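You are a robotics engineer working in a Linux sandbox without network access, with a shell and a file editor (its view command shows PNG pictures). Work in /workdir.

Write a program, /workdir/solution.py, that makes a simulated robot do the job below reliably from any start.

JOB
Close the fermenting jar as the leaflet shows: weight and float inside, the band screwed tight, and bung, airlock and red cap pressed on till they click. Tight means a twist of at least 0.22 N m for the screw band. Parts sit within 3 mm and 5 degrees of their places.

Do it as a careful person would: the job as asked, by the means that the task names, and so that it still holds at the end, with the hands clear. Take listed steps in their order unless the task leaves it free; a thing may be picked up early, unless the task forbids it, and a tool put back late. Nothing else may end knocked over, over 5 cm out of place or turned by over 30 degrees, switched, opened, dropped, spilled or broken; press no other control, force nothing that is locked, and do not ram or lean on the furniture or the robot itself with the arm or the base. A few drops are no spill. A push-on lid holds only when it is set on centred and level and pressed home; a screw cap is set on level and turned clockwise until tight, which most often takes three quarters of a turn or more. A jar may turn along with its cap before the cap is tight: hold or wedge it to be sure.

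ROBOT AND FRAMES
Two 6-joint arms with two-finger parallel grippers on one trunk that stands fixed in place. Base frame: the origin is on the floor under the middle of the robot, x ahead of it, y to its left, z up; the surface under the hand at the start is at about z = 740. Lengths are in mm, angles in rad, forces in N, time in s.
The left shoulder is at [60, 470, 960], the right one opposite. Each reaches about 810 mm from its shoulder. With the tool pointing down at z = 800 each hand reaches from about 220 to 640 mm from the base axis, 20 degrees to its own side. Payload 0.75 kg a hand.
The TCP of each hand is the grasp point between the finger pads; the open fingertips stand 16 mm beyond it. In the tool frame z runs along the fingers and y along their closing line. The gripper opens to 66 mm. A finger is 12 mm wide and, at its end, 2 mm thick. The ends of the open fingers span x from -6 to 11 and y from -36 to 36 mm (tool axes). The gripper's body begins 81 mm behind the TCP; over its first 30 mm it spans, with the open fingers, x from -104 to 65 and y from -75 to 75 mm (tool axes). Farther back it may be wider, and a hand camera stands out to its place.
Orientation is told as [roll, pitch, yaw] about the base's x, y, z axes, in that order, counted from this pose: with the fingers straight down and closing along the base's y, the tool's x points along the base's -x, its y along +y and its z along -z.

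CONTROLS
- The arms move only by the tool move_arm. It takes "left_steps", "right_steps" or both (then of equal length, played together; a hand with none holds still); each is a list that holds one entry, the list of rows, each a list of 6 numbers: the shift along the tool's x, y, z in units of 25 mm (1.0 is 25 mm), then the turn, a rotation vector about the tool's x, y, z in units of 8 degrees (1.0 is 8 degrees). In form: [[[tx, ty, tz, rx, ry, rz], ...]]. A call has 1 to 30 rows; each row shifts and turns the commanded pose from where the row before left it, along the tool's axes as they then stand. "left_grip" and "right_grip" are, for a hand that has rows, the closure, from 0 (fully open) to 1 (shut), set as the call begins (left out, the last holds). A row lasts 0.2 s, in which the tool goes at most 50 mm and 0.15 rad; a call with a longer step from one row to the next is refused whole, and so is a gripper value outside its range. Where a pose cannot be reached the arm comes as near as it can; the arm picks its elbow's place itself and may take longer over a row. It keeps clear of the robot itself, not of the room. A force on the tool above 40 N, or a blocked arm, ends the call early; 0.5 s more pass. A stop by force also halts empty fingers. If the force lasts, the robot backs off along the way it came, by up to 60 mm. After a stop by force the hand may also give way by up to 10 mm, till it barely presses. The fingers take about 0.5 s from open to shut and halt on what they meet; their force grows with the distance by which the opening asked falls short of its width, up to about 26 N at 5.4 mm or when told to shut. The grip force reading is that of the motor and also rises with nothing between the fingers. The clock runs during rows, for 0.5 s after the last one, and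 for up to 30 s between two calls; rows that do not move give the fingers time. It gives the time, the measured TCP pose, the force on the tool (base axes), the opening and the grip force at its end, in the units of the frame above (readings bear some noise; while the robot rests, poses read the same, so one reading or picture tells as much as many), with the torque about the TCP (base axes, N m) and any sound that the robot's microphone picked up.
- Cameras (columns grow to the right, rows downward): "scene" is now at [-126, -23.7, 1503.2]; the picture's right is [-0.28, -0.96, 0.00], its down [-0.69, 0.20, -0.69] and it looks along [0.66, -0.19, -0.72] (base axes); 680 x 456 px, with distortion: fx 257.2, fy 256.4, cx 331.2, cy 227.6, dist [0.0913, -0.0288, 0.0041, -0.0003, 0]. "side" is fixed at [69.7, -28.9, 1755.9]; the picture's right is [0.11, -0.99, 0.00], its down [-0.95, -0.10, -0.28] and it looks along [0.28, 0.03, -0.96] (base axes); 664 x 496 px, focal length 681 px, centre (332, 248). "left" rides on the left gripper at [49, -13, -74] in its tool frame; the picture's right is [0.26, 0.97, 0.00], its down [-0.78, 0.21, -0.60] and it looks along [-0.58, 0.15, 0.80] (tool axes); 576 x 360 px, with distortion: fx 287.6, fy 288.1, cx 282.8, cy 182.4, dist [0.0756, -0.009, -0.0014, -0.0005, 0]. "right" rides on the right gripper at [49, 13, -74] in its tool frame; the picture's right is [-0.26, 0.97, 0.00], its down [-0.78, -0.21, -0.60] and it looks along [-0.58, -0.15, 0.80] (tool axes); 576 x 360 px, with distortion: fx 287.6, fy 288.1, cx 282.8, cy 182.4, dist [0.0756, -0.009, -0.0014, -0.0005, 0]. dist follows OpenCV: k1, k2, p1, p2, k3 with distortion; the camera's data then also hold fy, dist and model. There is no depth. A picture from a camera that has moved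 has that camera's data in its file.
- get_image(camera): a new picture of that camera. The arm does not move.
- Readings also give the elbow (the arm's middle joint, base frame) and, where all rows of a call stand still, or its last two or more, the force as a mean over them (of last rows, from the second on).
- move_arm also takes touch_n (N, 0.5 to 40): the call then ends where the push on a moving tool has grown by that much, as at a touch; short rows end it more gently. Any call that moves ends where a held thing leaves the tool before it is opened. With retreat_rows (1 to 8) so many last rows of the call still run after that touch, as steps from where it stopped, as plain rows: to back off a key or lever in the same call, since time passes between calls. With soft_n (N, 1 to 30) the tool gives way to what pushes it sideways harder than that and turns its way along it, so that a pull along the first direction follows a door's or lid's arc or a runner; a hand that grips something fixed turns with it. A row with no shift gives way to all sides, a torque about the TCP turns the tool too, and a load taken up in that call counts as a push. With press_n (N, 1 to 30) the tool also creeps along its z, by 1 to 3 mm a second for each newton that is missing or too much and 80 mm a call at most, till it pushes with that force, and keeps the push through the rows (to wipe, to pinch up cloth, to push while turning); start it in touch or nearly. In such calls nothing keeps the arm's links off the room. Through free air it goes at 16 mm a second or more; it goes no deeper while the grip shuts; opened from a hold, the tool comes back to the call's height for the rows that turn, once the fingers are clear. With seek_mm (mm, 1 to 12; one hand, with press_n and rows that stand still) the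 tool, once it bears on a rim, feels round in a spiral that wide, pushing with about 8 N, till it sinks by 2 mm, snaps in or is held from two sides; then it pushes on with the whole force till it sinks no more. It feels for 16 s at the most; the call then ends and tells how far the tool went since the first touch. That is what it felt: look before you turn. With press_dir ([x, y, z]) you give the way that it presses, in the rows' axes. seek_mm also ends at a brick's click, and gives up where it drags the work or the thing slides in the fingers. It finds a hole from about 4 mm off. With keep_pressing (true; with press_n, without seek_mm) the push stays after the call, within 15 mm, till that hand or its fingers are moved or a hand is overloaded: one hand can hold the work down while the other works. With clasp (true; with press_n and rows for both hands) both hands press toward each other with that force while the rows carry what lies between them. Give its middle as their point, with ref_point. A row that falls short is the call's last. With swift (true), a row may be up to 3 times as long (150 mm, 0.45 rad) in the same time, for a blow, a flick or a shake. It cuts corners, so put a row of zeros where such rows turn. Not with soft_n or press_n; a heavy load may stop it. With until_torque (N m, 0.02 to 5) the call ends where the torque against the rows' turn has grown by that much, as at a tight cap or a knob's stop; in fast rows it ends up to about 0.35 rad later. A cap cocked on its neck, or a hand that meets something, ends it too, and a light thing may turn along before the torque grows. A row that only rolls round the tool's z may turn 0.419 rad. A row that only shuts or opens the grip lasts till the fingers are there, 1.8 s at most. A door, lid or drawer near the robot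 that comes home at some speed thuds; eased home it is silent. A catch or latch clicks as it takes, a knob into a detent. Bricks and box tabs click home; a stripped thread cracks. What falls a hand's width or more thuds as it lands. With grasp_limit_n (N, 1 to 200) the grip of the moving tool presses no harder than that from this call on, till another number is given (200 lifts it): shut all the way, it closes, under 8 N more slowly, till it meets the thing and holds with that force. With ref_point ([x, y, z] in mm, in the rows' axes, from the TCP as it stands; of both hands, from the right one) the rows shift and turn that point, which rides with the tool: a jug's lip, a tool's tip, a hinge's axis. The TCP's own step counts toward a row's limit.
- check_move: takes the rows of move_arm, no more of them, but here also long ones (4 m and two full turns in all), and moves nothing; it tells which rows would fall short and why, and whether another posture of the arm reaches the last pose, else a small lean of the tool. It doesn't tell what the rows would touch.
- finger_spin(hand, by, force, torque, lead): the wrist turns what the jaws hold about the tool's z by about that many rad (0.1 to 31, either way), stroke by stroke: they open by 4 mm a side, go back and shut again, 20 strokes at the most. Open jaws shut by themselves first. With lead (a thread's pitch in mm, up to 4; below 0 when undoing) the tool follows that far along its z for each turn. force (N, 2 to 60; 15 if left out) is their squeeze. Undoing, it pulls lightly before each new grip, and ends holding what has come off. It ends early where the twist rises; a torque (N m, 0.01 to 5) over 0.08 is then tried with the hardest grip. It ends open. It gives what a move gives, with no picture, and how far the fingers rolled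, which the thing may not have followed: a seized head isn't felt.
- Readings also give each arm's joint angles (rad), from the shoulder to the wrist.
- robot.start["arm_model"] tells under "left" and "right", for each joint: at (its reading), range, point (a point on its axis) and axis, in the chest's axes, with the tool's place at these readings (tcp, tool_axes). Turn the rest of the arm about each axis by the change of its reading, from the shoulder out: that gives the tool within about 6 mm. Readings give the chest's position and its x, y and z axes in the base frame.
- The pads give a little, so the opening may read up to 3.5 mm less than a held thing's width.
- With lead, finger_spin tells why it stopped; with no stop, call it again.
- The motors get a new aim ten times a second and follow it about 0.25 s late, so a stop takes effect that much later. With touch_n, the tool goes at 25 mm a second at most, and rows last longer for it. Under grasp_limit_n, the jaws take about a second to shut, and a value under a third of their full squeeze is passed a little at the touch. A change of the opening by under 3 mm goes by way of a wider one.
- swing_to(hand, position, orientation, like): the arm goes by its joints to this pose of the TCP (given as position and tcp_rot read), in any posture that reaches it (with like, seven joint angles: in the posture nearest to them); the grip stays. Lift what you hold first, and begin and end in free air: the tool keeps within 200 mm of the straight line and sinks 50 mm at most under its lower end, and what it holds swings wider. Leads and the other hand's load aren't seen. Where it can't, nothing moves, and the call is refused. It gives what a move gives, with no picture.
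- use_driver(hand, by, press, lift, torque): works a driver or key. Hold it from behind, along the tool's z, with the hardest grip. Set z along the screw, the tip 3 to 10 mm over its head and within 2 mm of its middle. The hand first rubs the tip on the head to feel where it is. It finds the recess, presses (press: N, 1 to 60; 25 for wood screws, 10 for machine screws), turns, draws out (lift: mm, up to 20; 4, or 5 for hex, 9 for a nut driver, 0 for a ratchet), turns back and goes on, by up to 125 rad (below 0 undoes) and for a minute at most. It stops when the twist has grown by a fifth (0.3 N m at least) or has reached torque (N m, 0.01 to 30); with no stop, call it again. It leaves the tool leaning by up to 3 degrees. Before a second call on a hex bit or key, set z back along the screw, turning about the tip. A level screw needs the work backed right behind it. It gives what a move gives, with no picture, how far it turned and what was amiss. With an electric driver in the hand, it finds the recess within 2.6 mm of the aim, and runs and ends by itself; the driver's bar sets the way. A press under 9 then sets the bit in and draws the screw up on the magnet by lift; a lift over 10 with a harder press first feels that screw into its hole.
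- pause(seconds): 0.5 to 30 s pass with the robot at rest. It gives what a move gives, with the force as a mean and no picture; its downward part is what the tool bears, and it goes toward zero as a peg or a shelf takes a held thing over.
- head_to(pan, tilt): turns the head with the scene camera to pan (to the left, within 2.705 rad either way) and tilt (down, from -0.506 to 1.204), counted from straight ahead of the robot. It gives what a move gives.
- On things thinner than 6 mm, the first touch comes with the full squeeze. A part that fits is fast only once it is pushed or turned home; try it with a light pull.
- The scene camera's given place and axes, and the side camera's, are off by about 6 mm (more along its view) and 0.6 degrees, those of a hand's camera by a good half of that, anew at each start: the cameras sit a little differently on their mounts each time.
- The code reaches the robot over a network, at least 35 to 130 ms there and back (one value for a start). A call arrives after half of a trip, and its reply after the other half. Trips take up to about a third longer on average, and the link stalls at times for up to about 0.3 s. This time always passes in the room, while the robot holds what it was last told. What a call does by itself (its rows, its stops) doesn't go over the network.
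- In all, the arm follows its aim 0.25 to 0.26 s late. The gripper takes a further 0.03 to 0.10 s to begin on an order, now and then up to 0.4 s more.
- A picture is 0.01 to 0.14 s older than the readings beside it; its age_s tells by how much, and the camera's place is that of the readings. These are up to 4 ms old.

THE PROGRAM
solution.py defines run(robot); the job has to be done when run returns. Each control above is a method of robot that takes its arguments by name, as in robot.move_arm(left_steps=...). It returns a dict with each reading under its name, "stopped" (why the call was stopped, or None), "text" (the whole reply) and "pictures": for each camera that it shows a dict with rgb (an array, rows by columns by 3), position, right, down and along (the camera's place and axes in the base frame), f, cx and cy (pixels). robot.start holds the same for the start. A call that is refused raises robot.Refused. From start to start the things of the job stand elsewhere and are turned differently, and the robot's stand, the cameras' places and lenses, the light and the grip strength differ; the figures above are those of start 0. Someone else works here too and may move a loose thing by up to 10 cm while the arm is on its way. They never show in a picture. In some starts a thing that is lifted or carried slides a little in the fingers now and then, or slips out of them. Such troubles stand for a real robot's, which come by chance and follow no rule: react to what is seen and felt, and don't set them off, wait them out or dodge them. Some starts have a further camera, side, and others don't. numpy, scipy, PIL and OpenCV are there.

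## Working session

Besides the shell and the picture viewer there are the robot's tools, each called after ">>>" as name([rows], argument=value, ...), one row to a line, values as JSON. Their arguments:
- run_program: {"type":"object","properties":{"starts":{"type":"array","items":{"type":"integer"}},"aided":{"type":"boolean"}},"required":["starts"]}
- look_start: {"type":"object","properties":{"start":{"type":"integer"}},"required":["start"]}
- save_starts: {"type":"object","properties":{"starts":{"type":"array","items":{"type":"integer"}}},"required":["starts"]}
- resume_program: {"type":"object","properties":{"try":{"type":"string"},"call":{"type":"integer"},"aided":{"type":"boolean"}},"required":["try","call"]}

Start 0 reads:
clock: 0.0
left_position: [299.3, 189.1, 1104.3]
left_tcp_rot: [0.011, 0.009, -0.004]
left_wrist_force: [-0.6, -1.4, -0.3]
left_wrist_torque: [0.0, 0.01, 0.01]
left_grip_width: 66.0
left_finger_force: 0.0
left_joint angles: [0.866, 0.054, 0.0, 1.356, 0.0, 1.745, 0.862]
left_elbow: [108.9, 411.9, 1255.9]
right_position: [330.4, -121.7, 998.1]
right_tcp_rot: [-0.014, 0.01, 0.005]
right_wrist_force: [-0.3, -0.1, -0.7]
right_wrist_torque: [-0.02, -0.05, 0.01]
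right_grip_width: 66.0
right_finger_force: 0.1
right_joint angles: [0.911, 0.302, 0.0, 1.372, 0.0, 1.485, 0.904]
right_elbow: [150.0, -355.0, 1229.1]
chest position: [-0.0, 0.0, 959.8]
chest axes: [[1.0, 0.0, 0.0], [0.0, 1.0, 0.0], [0.0, 0.0, 1.0]]
head pan, tilt: [-0.284, 0.806]
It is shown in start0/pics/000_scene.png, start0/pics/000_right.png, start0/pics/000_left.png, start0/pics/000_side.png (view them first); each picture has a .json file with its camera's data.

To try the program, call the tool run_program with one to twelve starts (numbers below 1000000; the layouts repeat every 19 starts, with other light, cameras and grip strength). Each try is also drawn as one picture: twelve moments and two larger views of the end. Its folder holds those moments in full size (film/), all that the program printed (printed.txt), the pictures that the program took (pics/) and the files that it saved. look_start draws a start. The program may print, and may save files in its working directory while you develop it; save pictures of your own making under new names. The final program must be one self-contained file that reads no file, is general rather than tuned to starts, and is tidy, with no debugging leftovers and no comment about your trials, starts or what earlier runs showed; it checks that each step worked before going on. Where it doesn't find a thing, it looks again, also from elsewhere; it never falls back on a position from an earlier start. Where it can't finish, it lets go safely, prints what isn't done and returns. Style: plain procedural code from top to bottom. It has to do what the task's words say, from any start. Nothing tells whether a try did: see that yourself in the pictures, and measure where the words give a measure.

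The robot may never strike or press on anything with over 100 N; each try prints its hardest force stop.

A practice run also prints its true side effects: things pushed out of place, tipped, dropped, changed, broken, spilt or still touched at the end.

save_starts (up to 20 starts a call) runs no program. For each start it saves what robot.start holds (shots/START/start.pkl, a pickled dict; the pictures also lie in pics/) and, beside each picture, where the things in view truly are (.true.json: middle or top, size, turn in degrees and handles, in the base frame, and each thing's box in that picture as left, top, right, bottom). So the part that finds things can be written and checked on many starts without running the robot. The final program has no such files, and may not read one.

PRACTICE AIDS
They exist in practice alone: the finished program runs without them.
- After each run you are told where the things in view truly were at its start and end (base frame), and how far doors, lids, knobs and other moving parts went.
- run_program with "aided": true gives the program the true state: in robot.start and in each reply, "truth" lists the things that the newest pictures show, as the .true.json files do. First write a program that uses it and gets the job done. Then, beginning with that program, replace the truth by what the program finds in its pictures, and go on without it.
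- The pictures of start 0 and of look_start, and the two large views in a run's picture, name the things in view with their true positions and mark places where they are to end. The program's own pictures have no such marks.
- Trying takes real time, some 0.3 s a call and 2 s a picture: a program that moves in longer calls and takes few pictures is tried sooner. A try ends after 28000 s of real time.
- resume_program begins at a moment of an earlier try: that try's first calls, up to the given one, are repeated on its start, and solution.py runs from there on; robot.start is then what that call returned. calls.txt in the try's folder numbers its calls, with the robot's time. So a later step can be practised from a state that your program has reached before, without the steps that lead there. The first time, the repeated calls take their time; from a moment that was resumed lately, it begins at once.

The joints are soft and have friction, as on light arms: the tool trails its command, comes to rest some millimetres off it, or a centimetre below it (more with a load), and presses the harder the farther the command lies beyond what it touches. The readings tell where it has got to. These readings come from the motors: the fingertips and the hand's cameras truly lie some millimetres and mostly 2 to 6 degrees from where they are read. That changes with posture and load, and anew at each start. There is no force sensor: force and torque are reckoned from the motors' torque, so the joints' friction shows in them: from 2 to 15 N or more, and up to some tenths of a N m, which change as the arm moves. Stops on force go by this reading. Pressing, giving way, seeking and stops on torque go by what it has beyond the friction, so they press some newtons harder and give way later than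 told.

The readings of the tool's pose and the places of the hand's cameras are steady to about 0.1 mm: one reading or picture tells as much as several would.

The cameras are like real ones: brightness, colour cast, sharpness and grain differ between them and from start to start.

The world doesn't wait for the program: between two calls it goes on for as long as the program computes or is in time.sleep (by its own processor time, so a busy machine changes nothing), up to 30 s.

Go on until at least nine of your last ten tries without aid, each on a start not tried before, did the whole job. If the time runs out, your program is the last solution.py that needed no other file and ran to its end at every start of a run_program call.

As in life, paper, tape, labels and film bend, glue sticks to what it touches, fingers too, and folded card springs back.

```bash
cd /workdir; ls -laR . | head -60; for f in start0/pics/*.json; do echo $f; cat $f; echo; done; nproc; free -g; python3 -V; pip list 2>/dev/null
```

```text
.:
total 16
drwxr-xr-x  4 agent agent 4096 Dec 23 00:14 .
drwxr-xr-x 22 root  root  4096 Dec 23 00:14 ..
drwxr-xr-x  2 agent agent 4096 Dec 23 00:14 pics
drwxr-xr-x  3 agent agent 4096 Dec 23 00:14 start0

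./pics:
total 8
drwxr-xr-x 2 agent agent 4096 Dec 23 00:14 .
drwxr-xr-x 4 agent agent 4096 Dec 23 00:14 ..

./start0:
total 12
drwxr-xr-x 3 agent agent 4096 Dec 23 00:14 .
drwxr-xr-x 4 agent agent 4096 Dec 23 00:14 ..
drwxr-xr-x 2 agent agent 4096 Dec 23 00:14 pics

./start0/pics:
total 1388
drwxr-xr-x 2 agent agent   4096 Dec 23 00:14 .
drwxr-xr-x 3 agent agent   4096 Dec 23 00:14 ..
-rw-r--r-- 1 agent agent    275 Jan  1  1970 000_left.json
-rw-r--r-- 1 agent agent 245071 Jan  1  1970 000_left.png
-rw-r--r-- 1 agent agent    278 Jan  1  1970 000_right.json
-rw-r--r-- 1 agent agent 237058 Jan  1  1970 000_right.png
-rw-r--r-- 1 agent agent    274 Jan  1  1970 000_scene.json
-rw-r--r-- 1 agent agent 451732 Jan  1  1970 000_scene.png
-rw-r--r-- 1 agent agent    195 Jan  1  1970 000_side.json
-rw-r--r-- 1 agent agent 456723 Jan  1  1970 000_side.png
start0/pics/000_left.json
{"position": [252.0, 176.0, 1178.4], "right": [-0.2526, 0.9675, 0.0111], "down": [0.7805, 0.1969, 0.5933], "along": [0.5719, 0.1585, -0.8049], "f": 287.6, "cx": 282.8, "cy": 182.4, "fy": 288.1, "dist": [0.0756, -0.009, -0.0014, -0.0005, 0], "model": "radial", "age_s": 0.019}
start0/pics/000_right.json
{"position": [284.1, -109.8, 1073.5], "right": [0.2523, 0.9675, -0.0166], "down": [0.7817, -0.1937, 0.5928], "along": [0.5703, -0.1625, -0.8052], "f": 287.6, "cx": 282.8, "cy": 182.4, "fy": 288.1, "dist": [0.0756, -0.009, -0.0014, -0.0005, 0], "model": "radial", "age_s": 0.022}
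start0/pics/000_scene.json
{"position": [-126.0, -23.7, 1503.2], "right": [-0.2799, -0.96, 0.0], "down": [-0.6927, 0.202, -0.6924], "along": [0.6647, -0.1938, -0.7216], "f": 257.2, "cx": 331.2, "cy": 227.6, "fy": 256.4, "dist": [0.0913, -0.0288, 0.0041, -0.0003, 0], "model": "radial", "age_s": 0.037}
start0/pics/000_side.json
{"position": [69.7, -28.9, 1755.9], "right": [0.1089, -0.9941, 0.0], "down": [-0.9539, -0.1045, -0.2812], "along": [0.2796, 0.0306, -0.9596], "f": 681.4, "cx": 332.0, "cy": 248.0, "age_s": 0.072}
2
               total        used        free      shared  buff/cache   available
Mem:               3           0           3           0           0           3
Swap:              0           0           0
Python 3.13.15
```

View /workdir/start0/pics/000_scene.png

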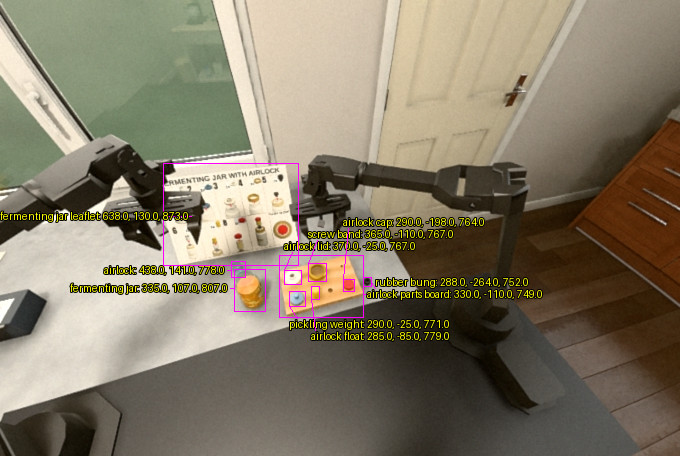

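View /workdir/start0/pics/000_right.png

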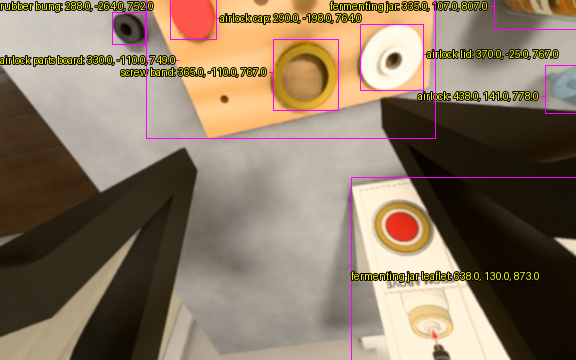

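View /workdir/start0/pics/000_left.png

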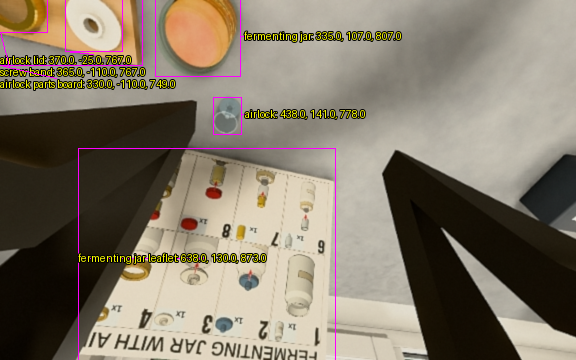

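View /workdir/start0/pics/000_side.png

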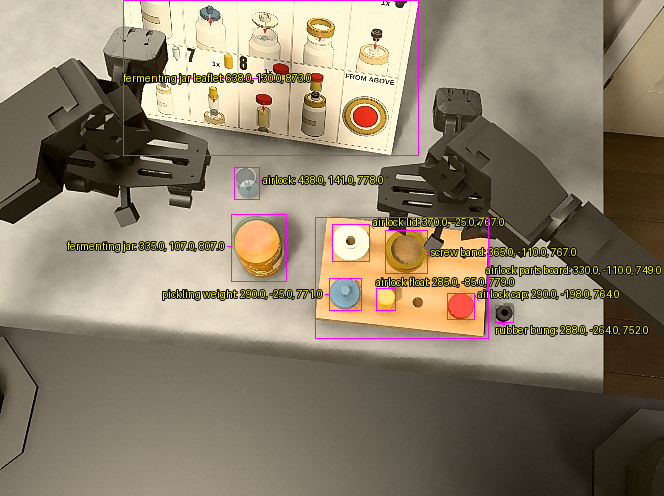

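>>> save_starts(starts=[0,1,2,3,4,5,6,7,8,9,10,11,12,13,14,15,16,17,18,19])

```text
shots/0: start.pkl, pics/000_scene.true.json, pics/000_right.true.json, pics/000_left.true.json, pics/000_side.true.json
shots/1: start.pkl, pics/000_scene.true.json, pics/000_right.true.json, pics/000_left.true.json, pics/000_side.true.json
shots/2: start.pkl, pics/000_scene.true.json, pics/000_right.true.json, pics/000_left.true.json, pics/000_side.true.json
shots/3: start.pkl, pics/000_scene.true.json, pics/000_right.true.json, pics/000_left.true.json, pics/000_side.true.json
shots/4: start.pkl, pics/000_scene.true.json, pics/000_right.true.json, pics/000_left.true.json, pics/000_side.true.json
shots/5: start.pkl, pics/000_scene.true.json, pics/000_right.true.json, pics/000_left.true.json, pics/000_side.true.json
shots/6: start.pkl, pics/000_scene.true.json, pics/000_right.true.json, pics/000_left.true.json, pics/000_side.true.json
shots/7: start.pkl, pics/000_scene.true.json, pics/000_right.true.json, pics/000_left.true.json, pics/000_side.true.json
shots/8: start.pkl, pics/000_scene.true.json, pics/000_right.true.json, pics/000_left.true.json, pics/000_side.true.json
shots/9: start.pkl, pics/000_scene.true.json, pics/000_right.true.json, pics/000_left.true.json, pics/000_side.true.json
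shots/10: start.pkl, pics/000_scene.true.json, pics/000_right.true.json, pics/000_left.true.json, pics/000_side.true.json
shots/11: start.pkl, pics/000_scene.true.json, pics/000_right.true.json, pics/000_left.true.json, pics/000_side.true.json
shots/12: start.pkl, pics/000_scene.true.json, pics/000_right.true.json, pics/000_left.true.json, pics/000_side.true.json
shots/13: start.pkl, pics/000_scene.true.json, pics/000_right.true.json, pics/000_left.true.json, pics/000_side.true.json
shots/14: start.pkl, pics/000_scene.true.json, pics/000_right.true.json, pics/000_left.true.json, pics/000_side.true.json
shots/15: start.pkl, pics/000_scene.true.json, pics/000_right.true.json, pics/000_left.true.json, pics/000_side.true.json
shots/16: start.pkl, pics/000_scene.true.json, pics/000_right.true.json, pics/000_left.true.json, pics/000_side.true.json
shots/17: start.pkl, pics/000_scene.true.json, pics/000_right.true.json, pics/000_left.true.json, pics/000_side.true.json
shots/18: start.pkl, pics/000_scene.true.json, pics/000_right.true.json, pics/000_left.true.json, pics/000_side.true.json
shots/19: start.pkl, pics/000_scene.true.json, pics/000_right.true.json, pics/000_left.true.json, pics/000_side.true.json
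```

```bash
cd /workdir; ls shots/0 shots/0/pics; cat shots/0/pics/000_scene.true.json; echo; python3 -c "
import pickle,pprint
s=pickle.load(open('shots/0/start.pkl','rb'))
for k,v in s.items():
    if k=='pictures':
        for c,p in v.items(): print(c,{a:(b if a!='rgb' else b.shape) for a,b in p.items()})
    else: print(k,':',v)
"; python3 -c "import cv2,scipy,numpy,PIL;print(cv2.__version__,scipy.__version__,numpy.__version__,PIL.__version__)"; python3 -c "import matplotlib"
```

```text
shots/0:
pics
start.pkl

shots/0/pics:
000_left.json
000_left.png
000_left.true.json
000_right.json
000_right.png
000_right.true.json
000_scene.json
000_scene.png
000_scene.true.json
000_side.json
000_side.png
000_side.true.json
{"time_s": 0.0, "things": [{"name": "fermenting jar", "centre": [335.0, 107.0, 807.0], "size": [70.0, 70.0, 135.0], "yaw": -3.0, "tilt": 0, "foot_top_z": [740.0, 875.0], "box": [234, 269, 265, 311]}, {"name": "pickling weight", "centre": [290.0, -25.0, 771.0], "size": [47.0, 46.0, 26.0], "yaw": -90.0, "tilt": 0, "foot_top_z": [758.0, 784.0], "box": [289, 291, 305, 306]}, {"name": "airlock lid", "centre": [370.0, -25.0, 767.0], "size": [57.0, 57.0, 18.0], "yaw": -90.0, "tilt": 0, "foot_top_z": [758.0, 776.0], "box": [284, 270, 301, 284]}, {"name": "airlock float", "centre": [285.0, -85.0, 779.0], "size": [24.0, 24.0, 41.0], "yaw": -90.0, "tilt": 0, "foot_top_z": [758.0, 799.0], "box": [311, 286, 319, 299]}, {"name": "screw band", "centre": [365.0, -110.0, 767.0], "size": [64.0, 64.0, 18.0], "yaw": -90.0, "tilt": 0, "foot_top_z": [758.0, 776.0], "box": [308, 263, 326, 281]}, {"name": "rubber bung", "centre": [288.0, -264.0, 752.0], "size": [24.0, 24.0, 24.0], "yaw": 42.0, "tilt": 0, "foot_top_z": [740.0, 764.0], "box": [363, 277, 371, 286]}, {"name": "airlock",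 "centre": [438.0, 141.0, 778.0], "size": [32.0, 32.0, 76.0], "yaw": -114.0, "tilt": 0, "foot_top_z": [740.0, 816.0], "box": [231, 261, 245, 277]}, {"name": "airlock cap", "centre": [290.0, -198.0, 764.0], "size": [38.0, 38.0, 12.0], "yaw": -90.0, "tilt": 0, "foot_top_z": [758.0, 770.0], "box": [343, 279, 354, 291]}, {"name": "airlock parts board", "centre": [330.0, -110.0, 749.0], "size": [250.0, 160.0, 19.0], "yaw": -90.0, "tilt": 0, "foot_top_z": [740.0, 758.0], "box": [279, 255, 363, 317]}, {"name": "fermenting jar leaflet", "centre": [638.0, 130.0, 873.0], "size": [420.0, 193.0, 265.0], "yaw": -93.0, "tilt": 0, "foot_top_z": [740.0, 1005.0], "box": [163, 163, 298, 265]}]}
stopped : None
text : clock: 0.0
left_position: [299.3, 189.1, 1104.3]
left_tcp_rot: [0.011, 0.009, -0.004]
left_wrist_force: [-0.6, -1.4, -0.3]
left_wrist_torque: [0.0, 0.01, 0.01]
left_grip_width: 66.0
left_finger_force: 0.0
left_joint angles: [0.866, 0.054, 0.0, 1.356, 0.0, 1.745, 0.862]
left_elbow: [108.9, 411.9, 1255.9]
right_position: [330.4, -121.7, 998.1]
right_tcp_rot: [-0.014, 0.01, 0.005]
right_wrist_force: [-0.3, -0.1, -0.7]
right_wrist_torque: [-0.02, -0.05, 0.01]
right_grip_width: 66.0
right_finger_force: 0.1
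right_joint angles: [0.911, 0.302, 0.0, 1.372, 0.0, 1.485, 0.904]
right_elbow: [150.0, -355.0, 1229.1]
chest position: [-0.0, 0.0, 959.8]
chest axes: [[1.0, 0.0, 0.0], [0.0, 1.0, 0.0], [0.0, 0.0, 1.0]]
head pan, tilt: [-0.284, 0.806]
clock : 0.0
left_position : [299.3, 189.1, 1104.3]
left_tcp_rot : [0.011, 0.009, -0.004]
left_wrist_force : [-0.6, -1.4, -0.3]
left_wrist_torque : [0.0, 0.01, 0.01]
left_grip_width : 66.0
left_finger_force : 0.0
left_joint angles : [0.866, 0.054, 0.0, 1.356, 0.0, 1.745, 0.862]
left_elbow : [108.9, 411.9, 1255.9]
right_position : [330.4, -121.7, 998.1]
right_tcp_rot : [-0.014, 0.01, 0.005]
right_wrist_force : [-0.3, -0.1, -0.7]
right_wrist_torque : [-0.02, -0.05, 0.01]
right_grip_width : 66.0
right_finger_force : 0.1
right_joint angles : [0.911, 0.302, 0.0, 1.372, 0.0, 1.485, 0.904]
right_elbow : [150.0, -355.0, 1229.1]
chest position : [-0.0, 0.0, 959.8]
chest axes : [[1.0, 0.0, 0.0], [0.0, 1.0, 0.0], [0.0, 0.0, 1.0]]
head pan, tilt : [-0.284, 0.806]
scene {'position': array([-126. ,  -23.7, 1503.2]), 'right': array([-0.2799, -0.96  ,  0.    ]), 'down': array([-0.6927,  0.202 , -0.6924]), 'along': array([ 0.6647, -0.1938, -0.7216]), 'f': 257.2, 'cx': 331.2, 'cy': 227.6, 'fy': 256.4, 'dist': array([ 0.0913, -0.0288,  0.0041, -0.0003,  0.    ]), 'model': 'radial', 'age_s': 0.037, 'rgb': (456, 680, 3)}
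right {'position': array([ 284.1, -109.8, 1073.5]), 'right': array([ 0.2523,  0.9675, -0.0166]), 'down': array([ 0.7817, -0.1937,  0.5928]), 'along': array([ 0.5703, -0.1625, -0.8052]), 'f': 287.6, 'cx': 282.8, 'cy': 182.4, 'fy': 288.1, 'dist': array([ 0.0756, -0.009 , -0.0014, -0.0005,  0.    ]), 'model': 'radial', 'age_s': 0.022, 'rgb': (360, 576, 3)}
left {'position': array([ 252. ,  176. , 1178.4]), 'right': array([-0.2526,  0.9675,  0.0111]), 'down': array([0.7805, 0.1969, 0.5933]), 'along': array([ 0.5719,  0.1585, -0.8049]), 'f': 287.6, 'cx': 282.8, 'cy': 182.4, 'fy': 288.1, 'dist': array([ 0.0756, -0.009 , -0.0014, -0.0005,  0.    ]), 'model': 'radial', 'age_s': 0.019, 'rgb': (360, 576, 3)}
side {'position': array([  69.7,  -28.9, 1755.9]), 'right': array([ 0.1089, -0.9941,  0.    ]), 'down': array([-0.9539, -0.1045, -0.2812]), 'along': array([ 0.2796,  0.0306, -0.9596]), 'f': 681.4, 'cx': 332.0, 'cy': 248.0, 'age_s': 0.072, 'rgb': (496, 664, 3)}
arm_model : {'left': {'at': [0.86586, 0.05393, 0.0, 1.35664, -0.00052, 1.74533, 0.86219], 'range': [[-3.05433, 3.05433], [-1.81514, 1.22173], [0.0, 0.0], [0.03491, 3.10669], [-3.05433, 3.05433], [-1.8326, 2.19911], [-3.05433, 3.05433]], 'point': [[60.0, 470.0, -48.1], [60.0, 470.0, 0.0], [60.0, 470.0, 0.0], [109.0, 412.4, 296.4], [237.0, 262.0, 328.3], [300.9, 186.9, 344.2], [300.0, 188.0, 239.5]], 'axis': [[0.0, 0.0, -1.0], [0.7616, 0.648, 0.0], [0.0, 0.0, 0.0], [0.7616, 0.648, 0.0], [-0.6397, 0.7519, -0.1596], [0.7616, 0.6481, 0.0004], [0.009, -0.0112, 0.9999]], 'slides': [False, False, False, False, False, False, False], 'tcp': [299.2, 189.1, 144.5], 'tool_axes': [[-1.0, 0.0026, 0.0082], [0.0027, 0.9999, 0.0112], [-0.0082, 0.0112, -0.9999]]}, 'right': {'at': [0.91036, 0.30229, 0.0, 1.37131, 0.00035, 1.4851, 0.90478],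 'range': [[-3.05433, 3.05433], [-1.81514, 1.22173], [0.0, 0.0], [0.03491, 3.10669], [-3.05433, 3.05433], [-1.8326, 2.19911], [-3.05433, 3.05433]], 'point': [[60.0, -470.0, -48.0], [60.0, -470.0, 0.0], [60.0, -470.0, 0.0], [149.7, -354.6, 268.7], [271.7, -197.4, 248.1], [332.7, -118.9, 237.8], [331.6, -120.3, 133.1]], 'axis': [[0.0, 0.0, 1.0], [-0.7897, 0.6134, 0.0], [0.0, 0.0, 0.0], [-0.7897, 0.6134, 0.0], [0.6102, 0.7856, -0.1027], [-0.7897, 0.6135, 0.0003], [-0.0108, -0.0133, -0.9999]], 'slides': [False, False, False, False, False, False, False], 'tcp': [330.7, -121.6, 38.1], 'tool_axes': [[-0.9999, -0.0047, 0.01], [-0.0048, 0.9999, -0.0133], [-0.01, -0.0133, -0.9999]]}}
4.12.0 1.16.1 2.3.5 12.3.0Traceback (most recent call last):
  File "<string>", line 1, in <module>
    import matplotlib
ModuleNotFoundError: No module named 'matplotlib'
```

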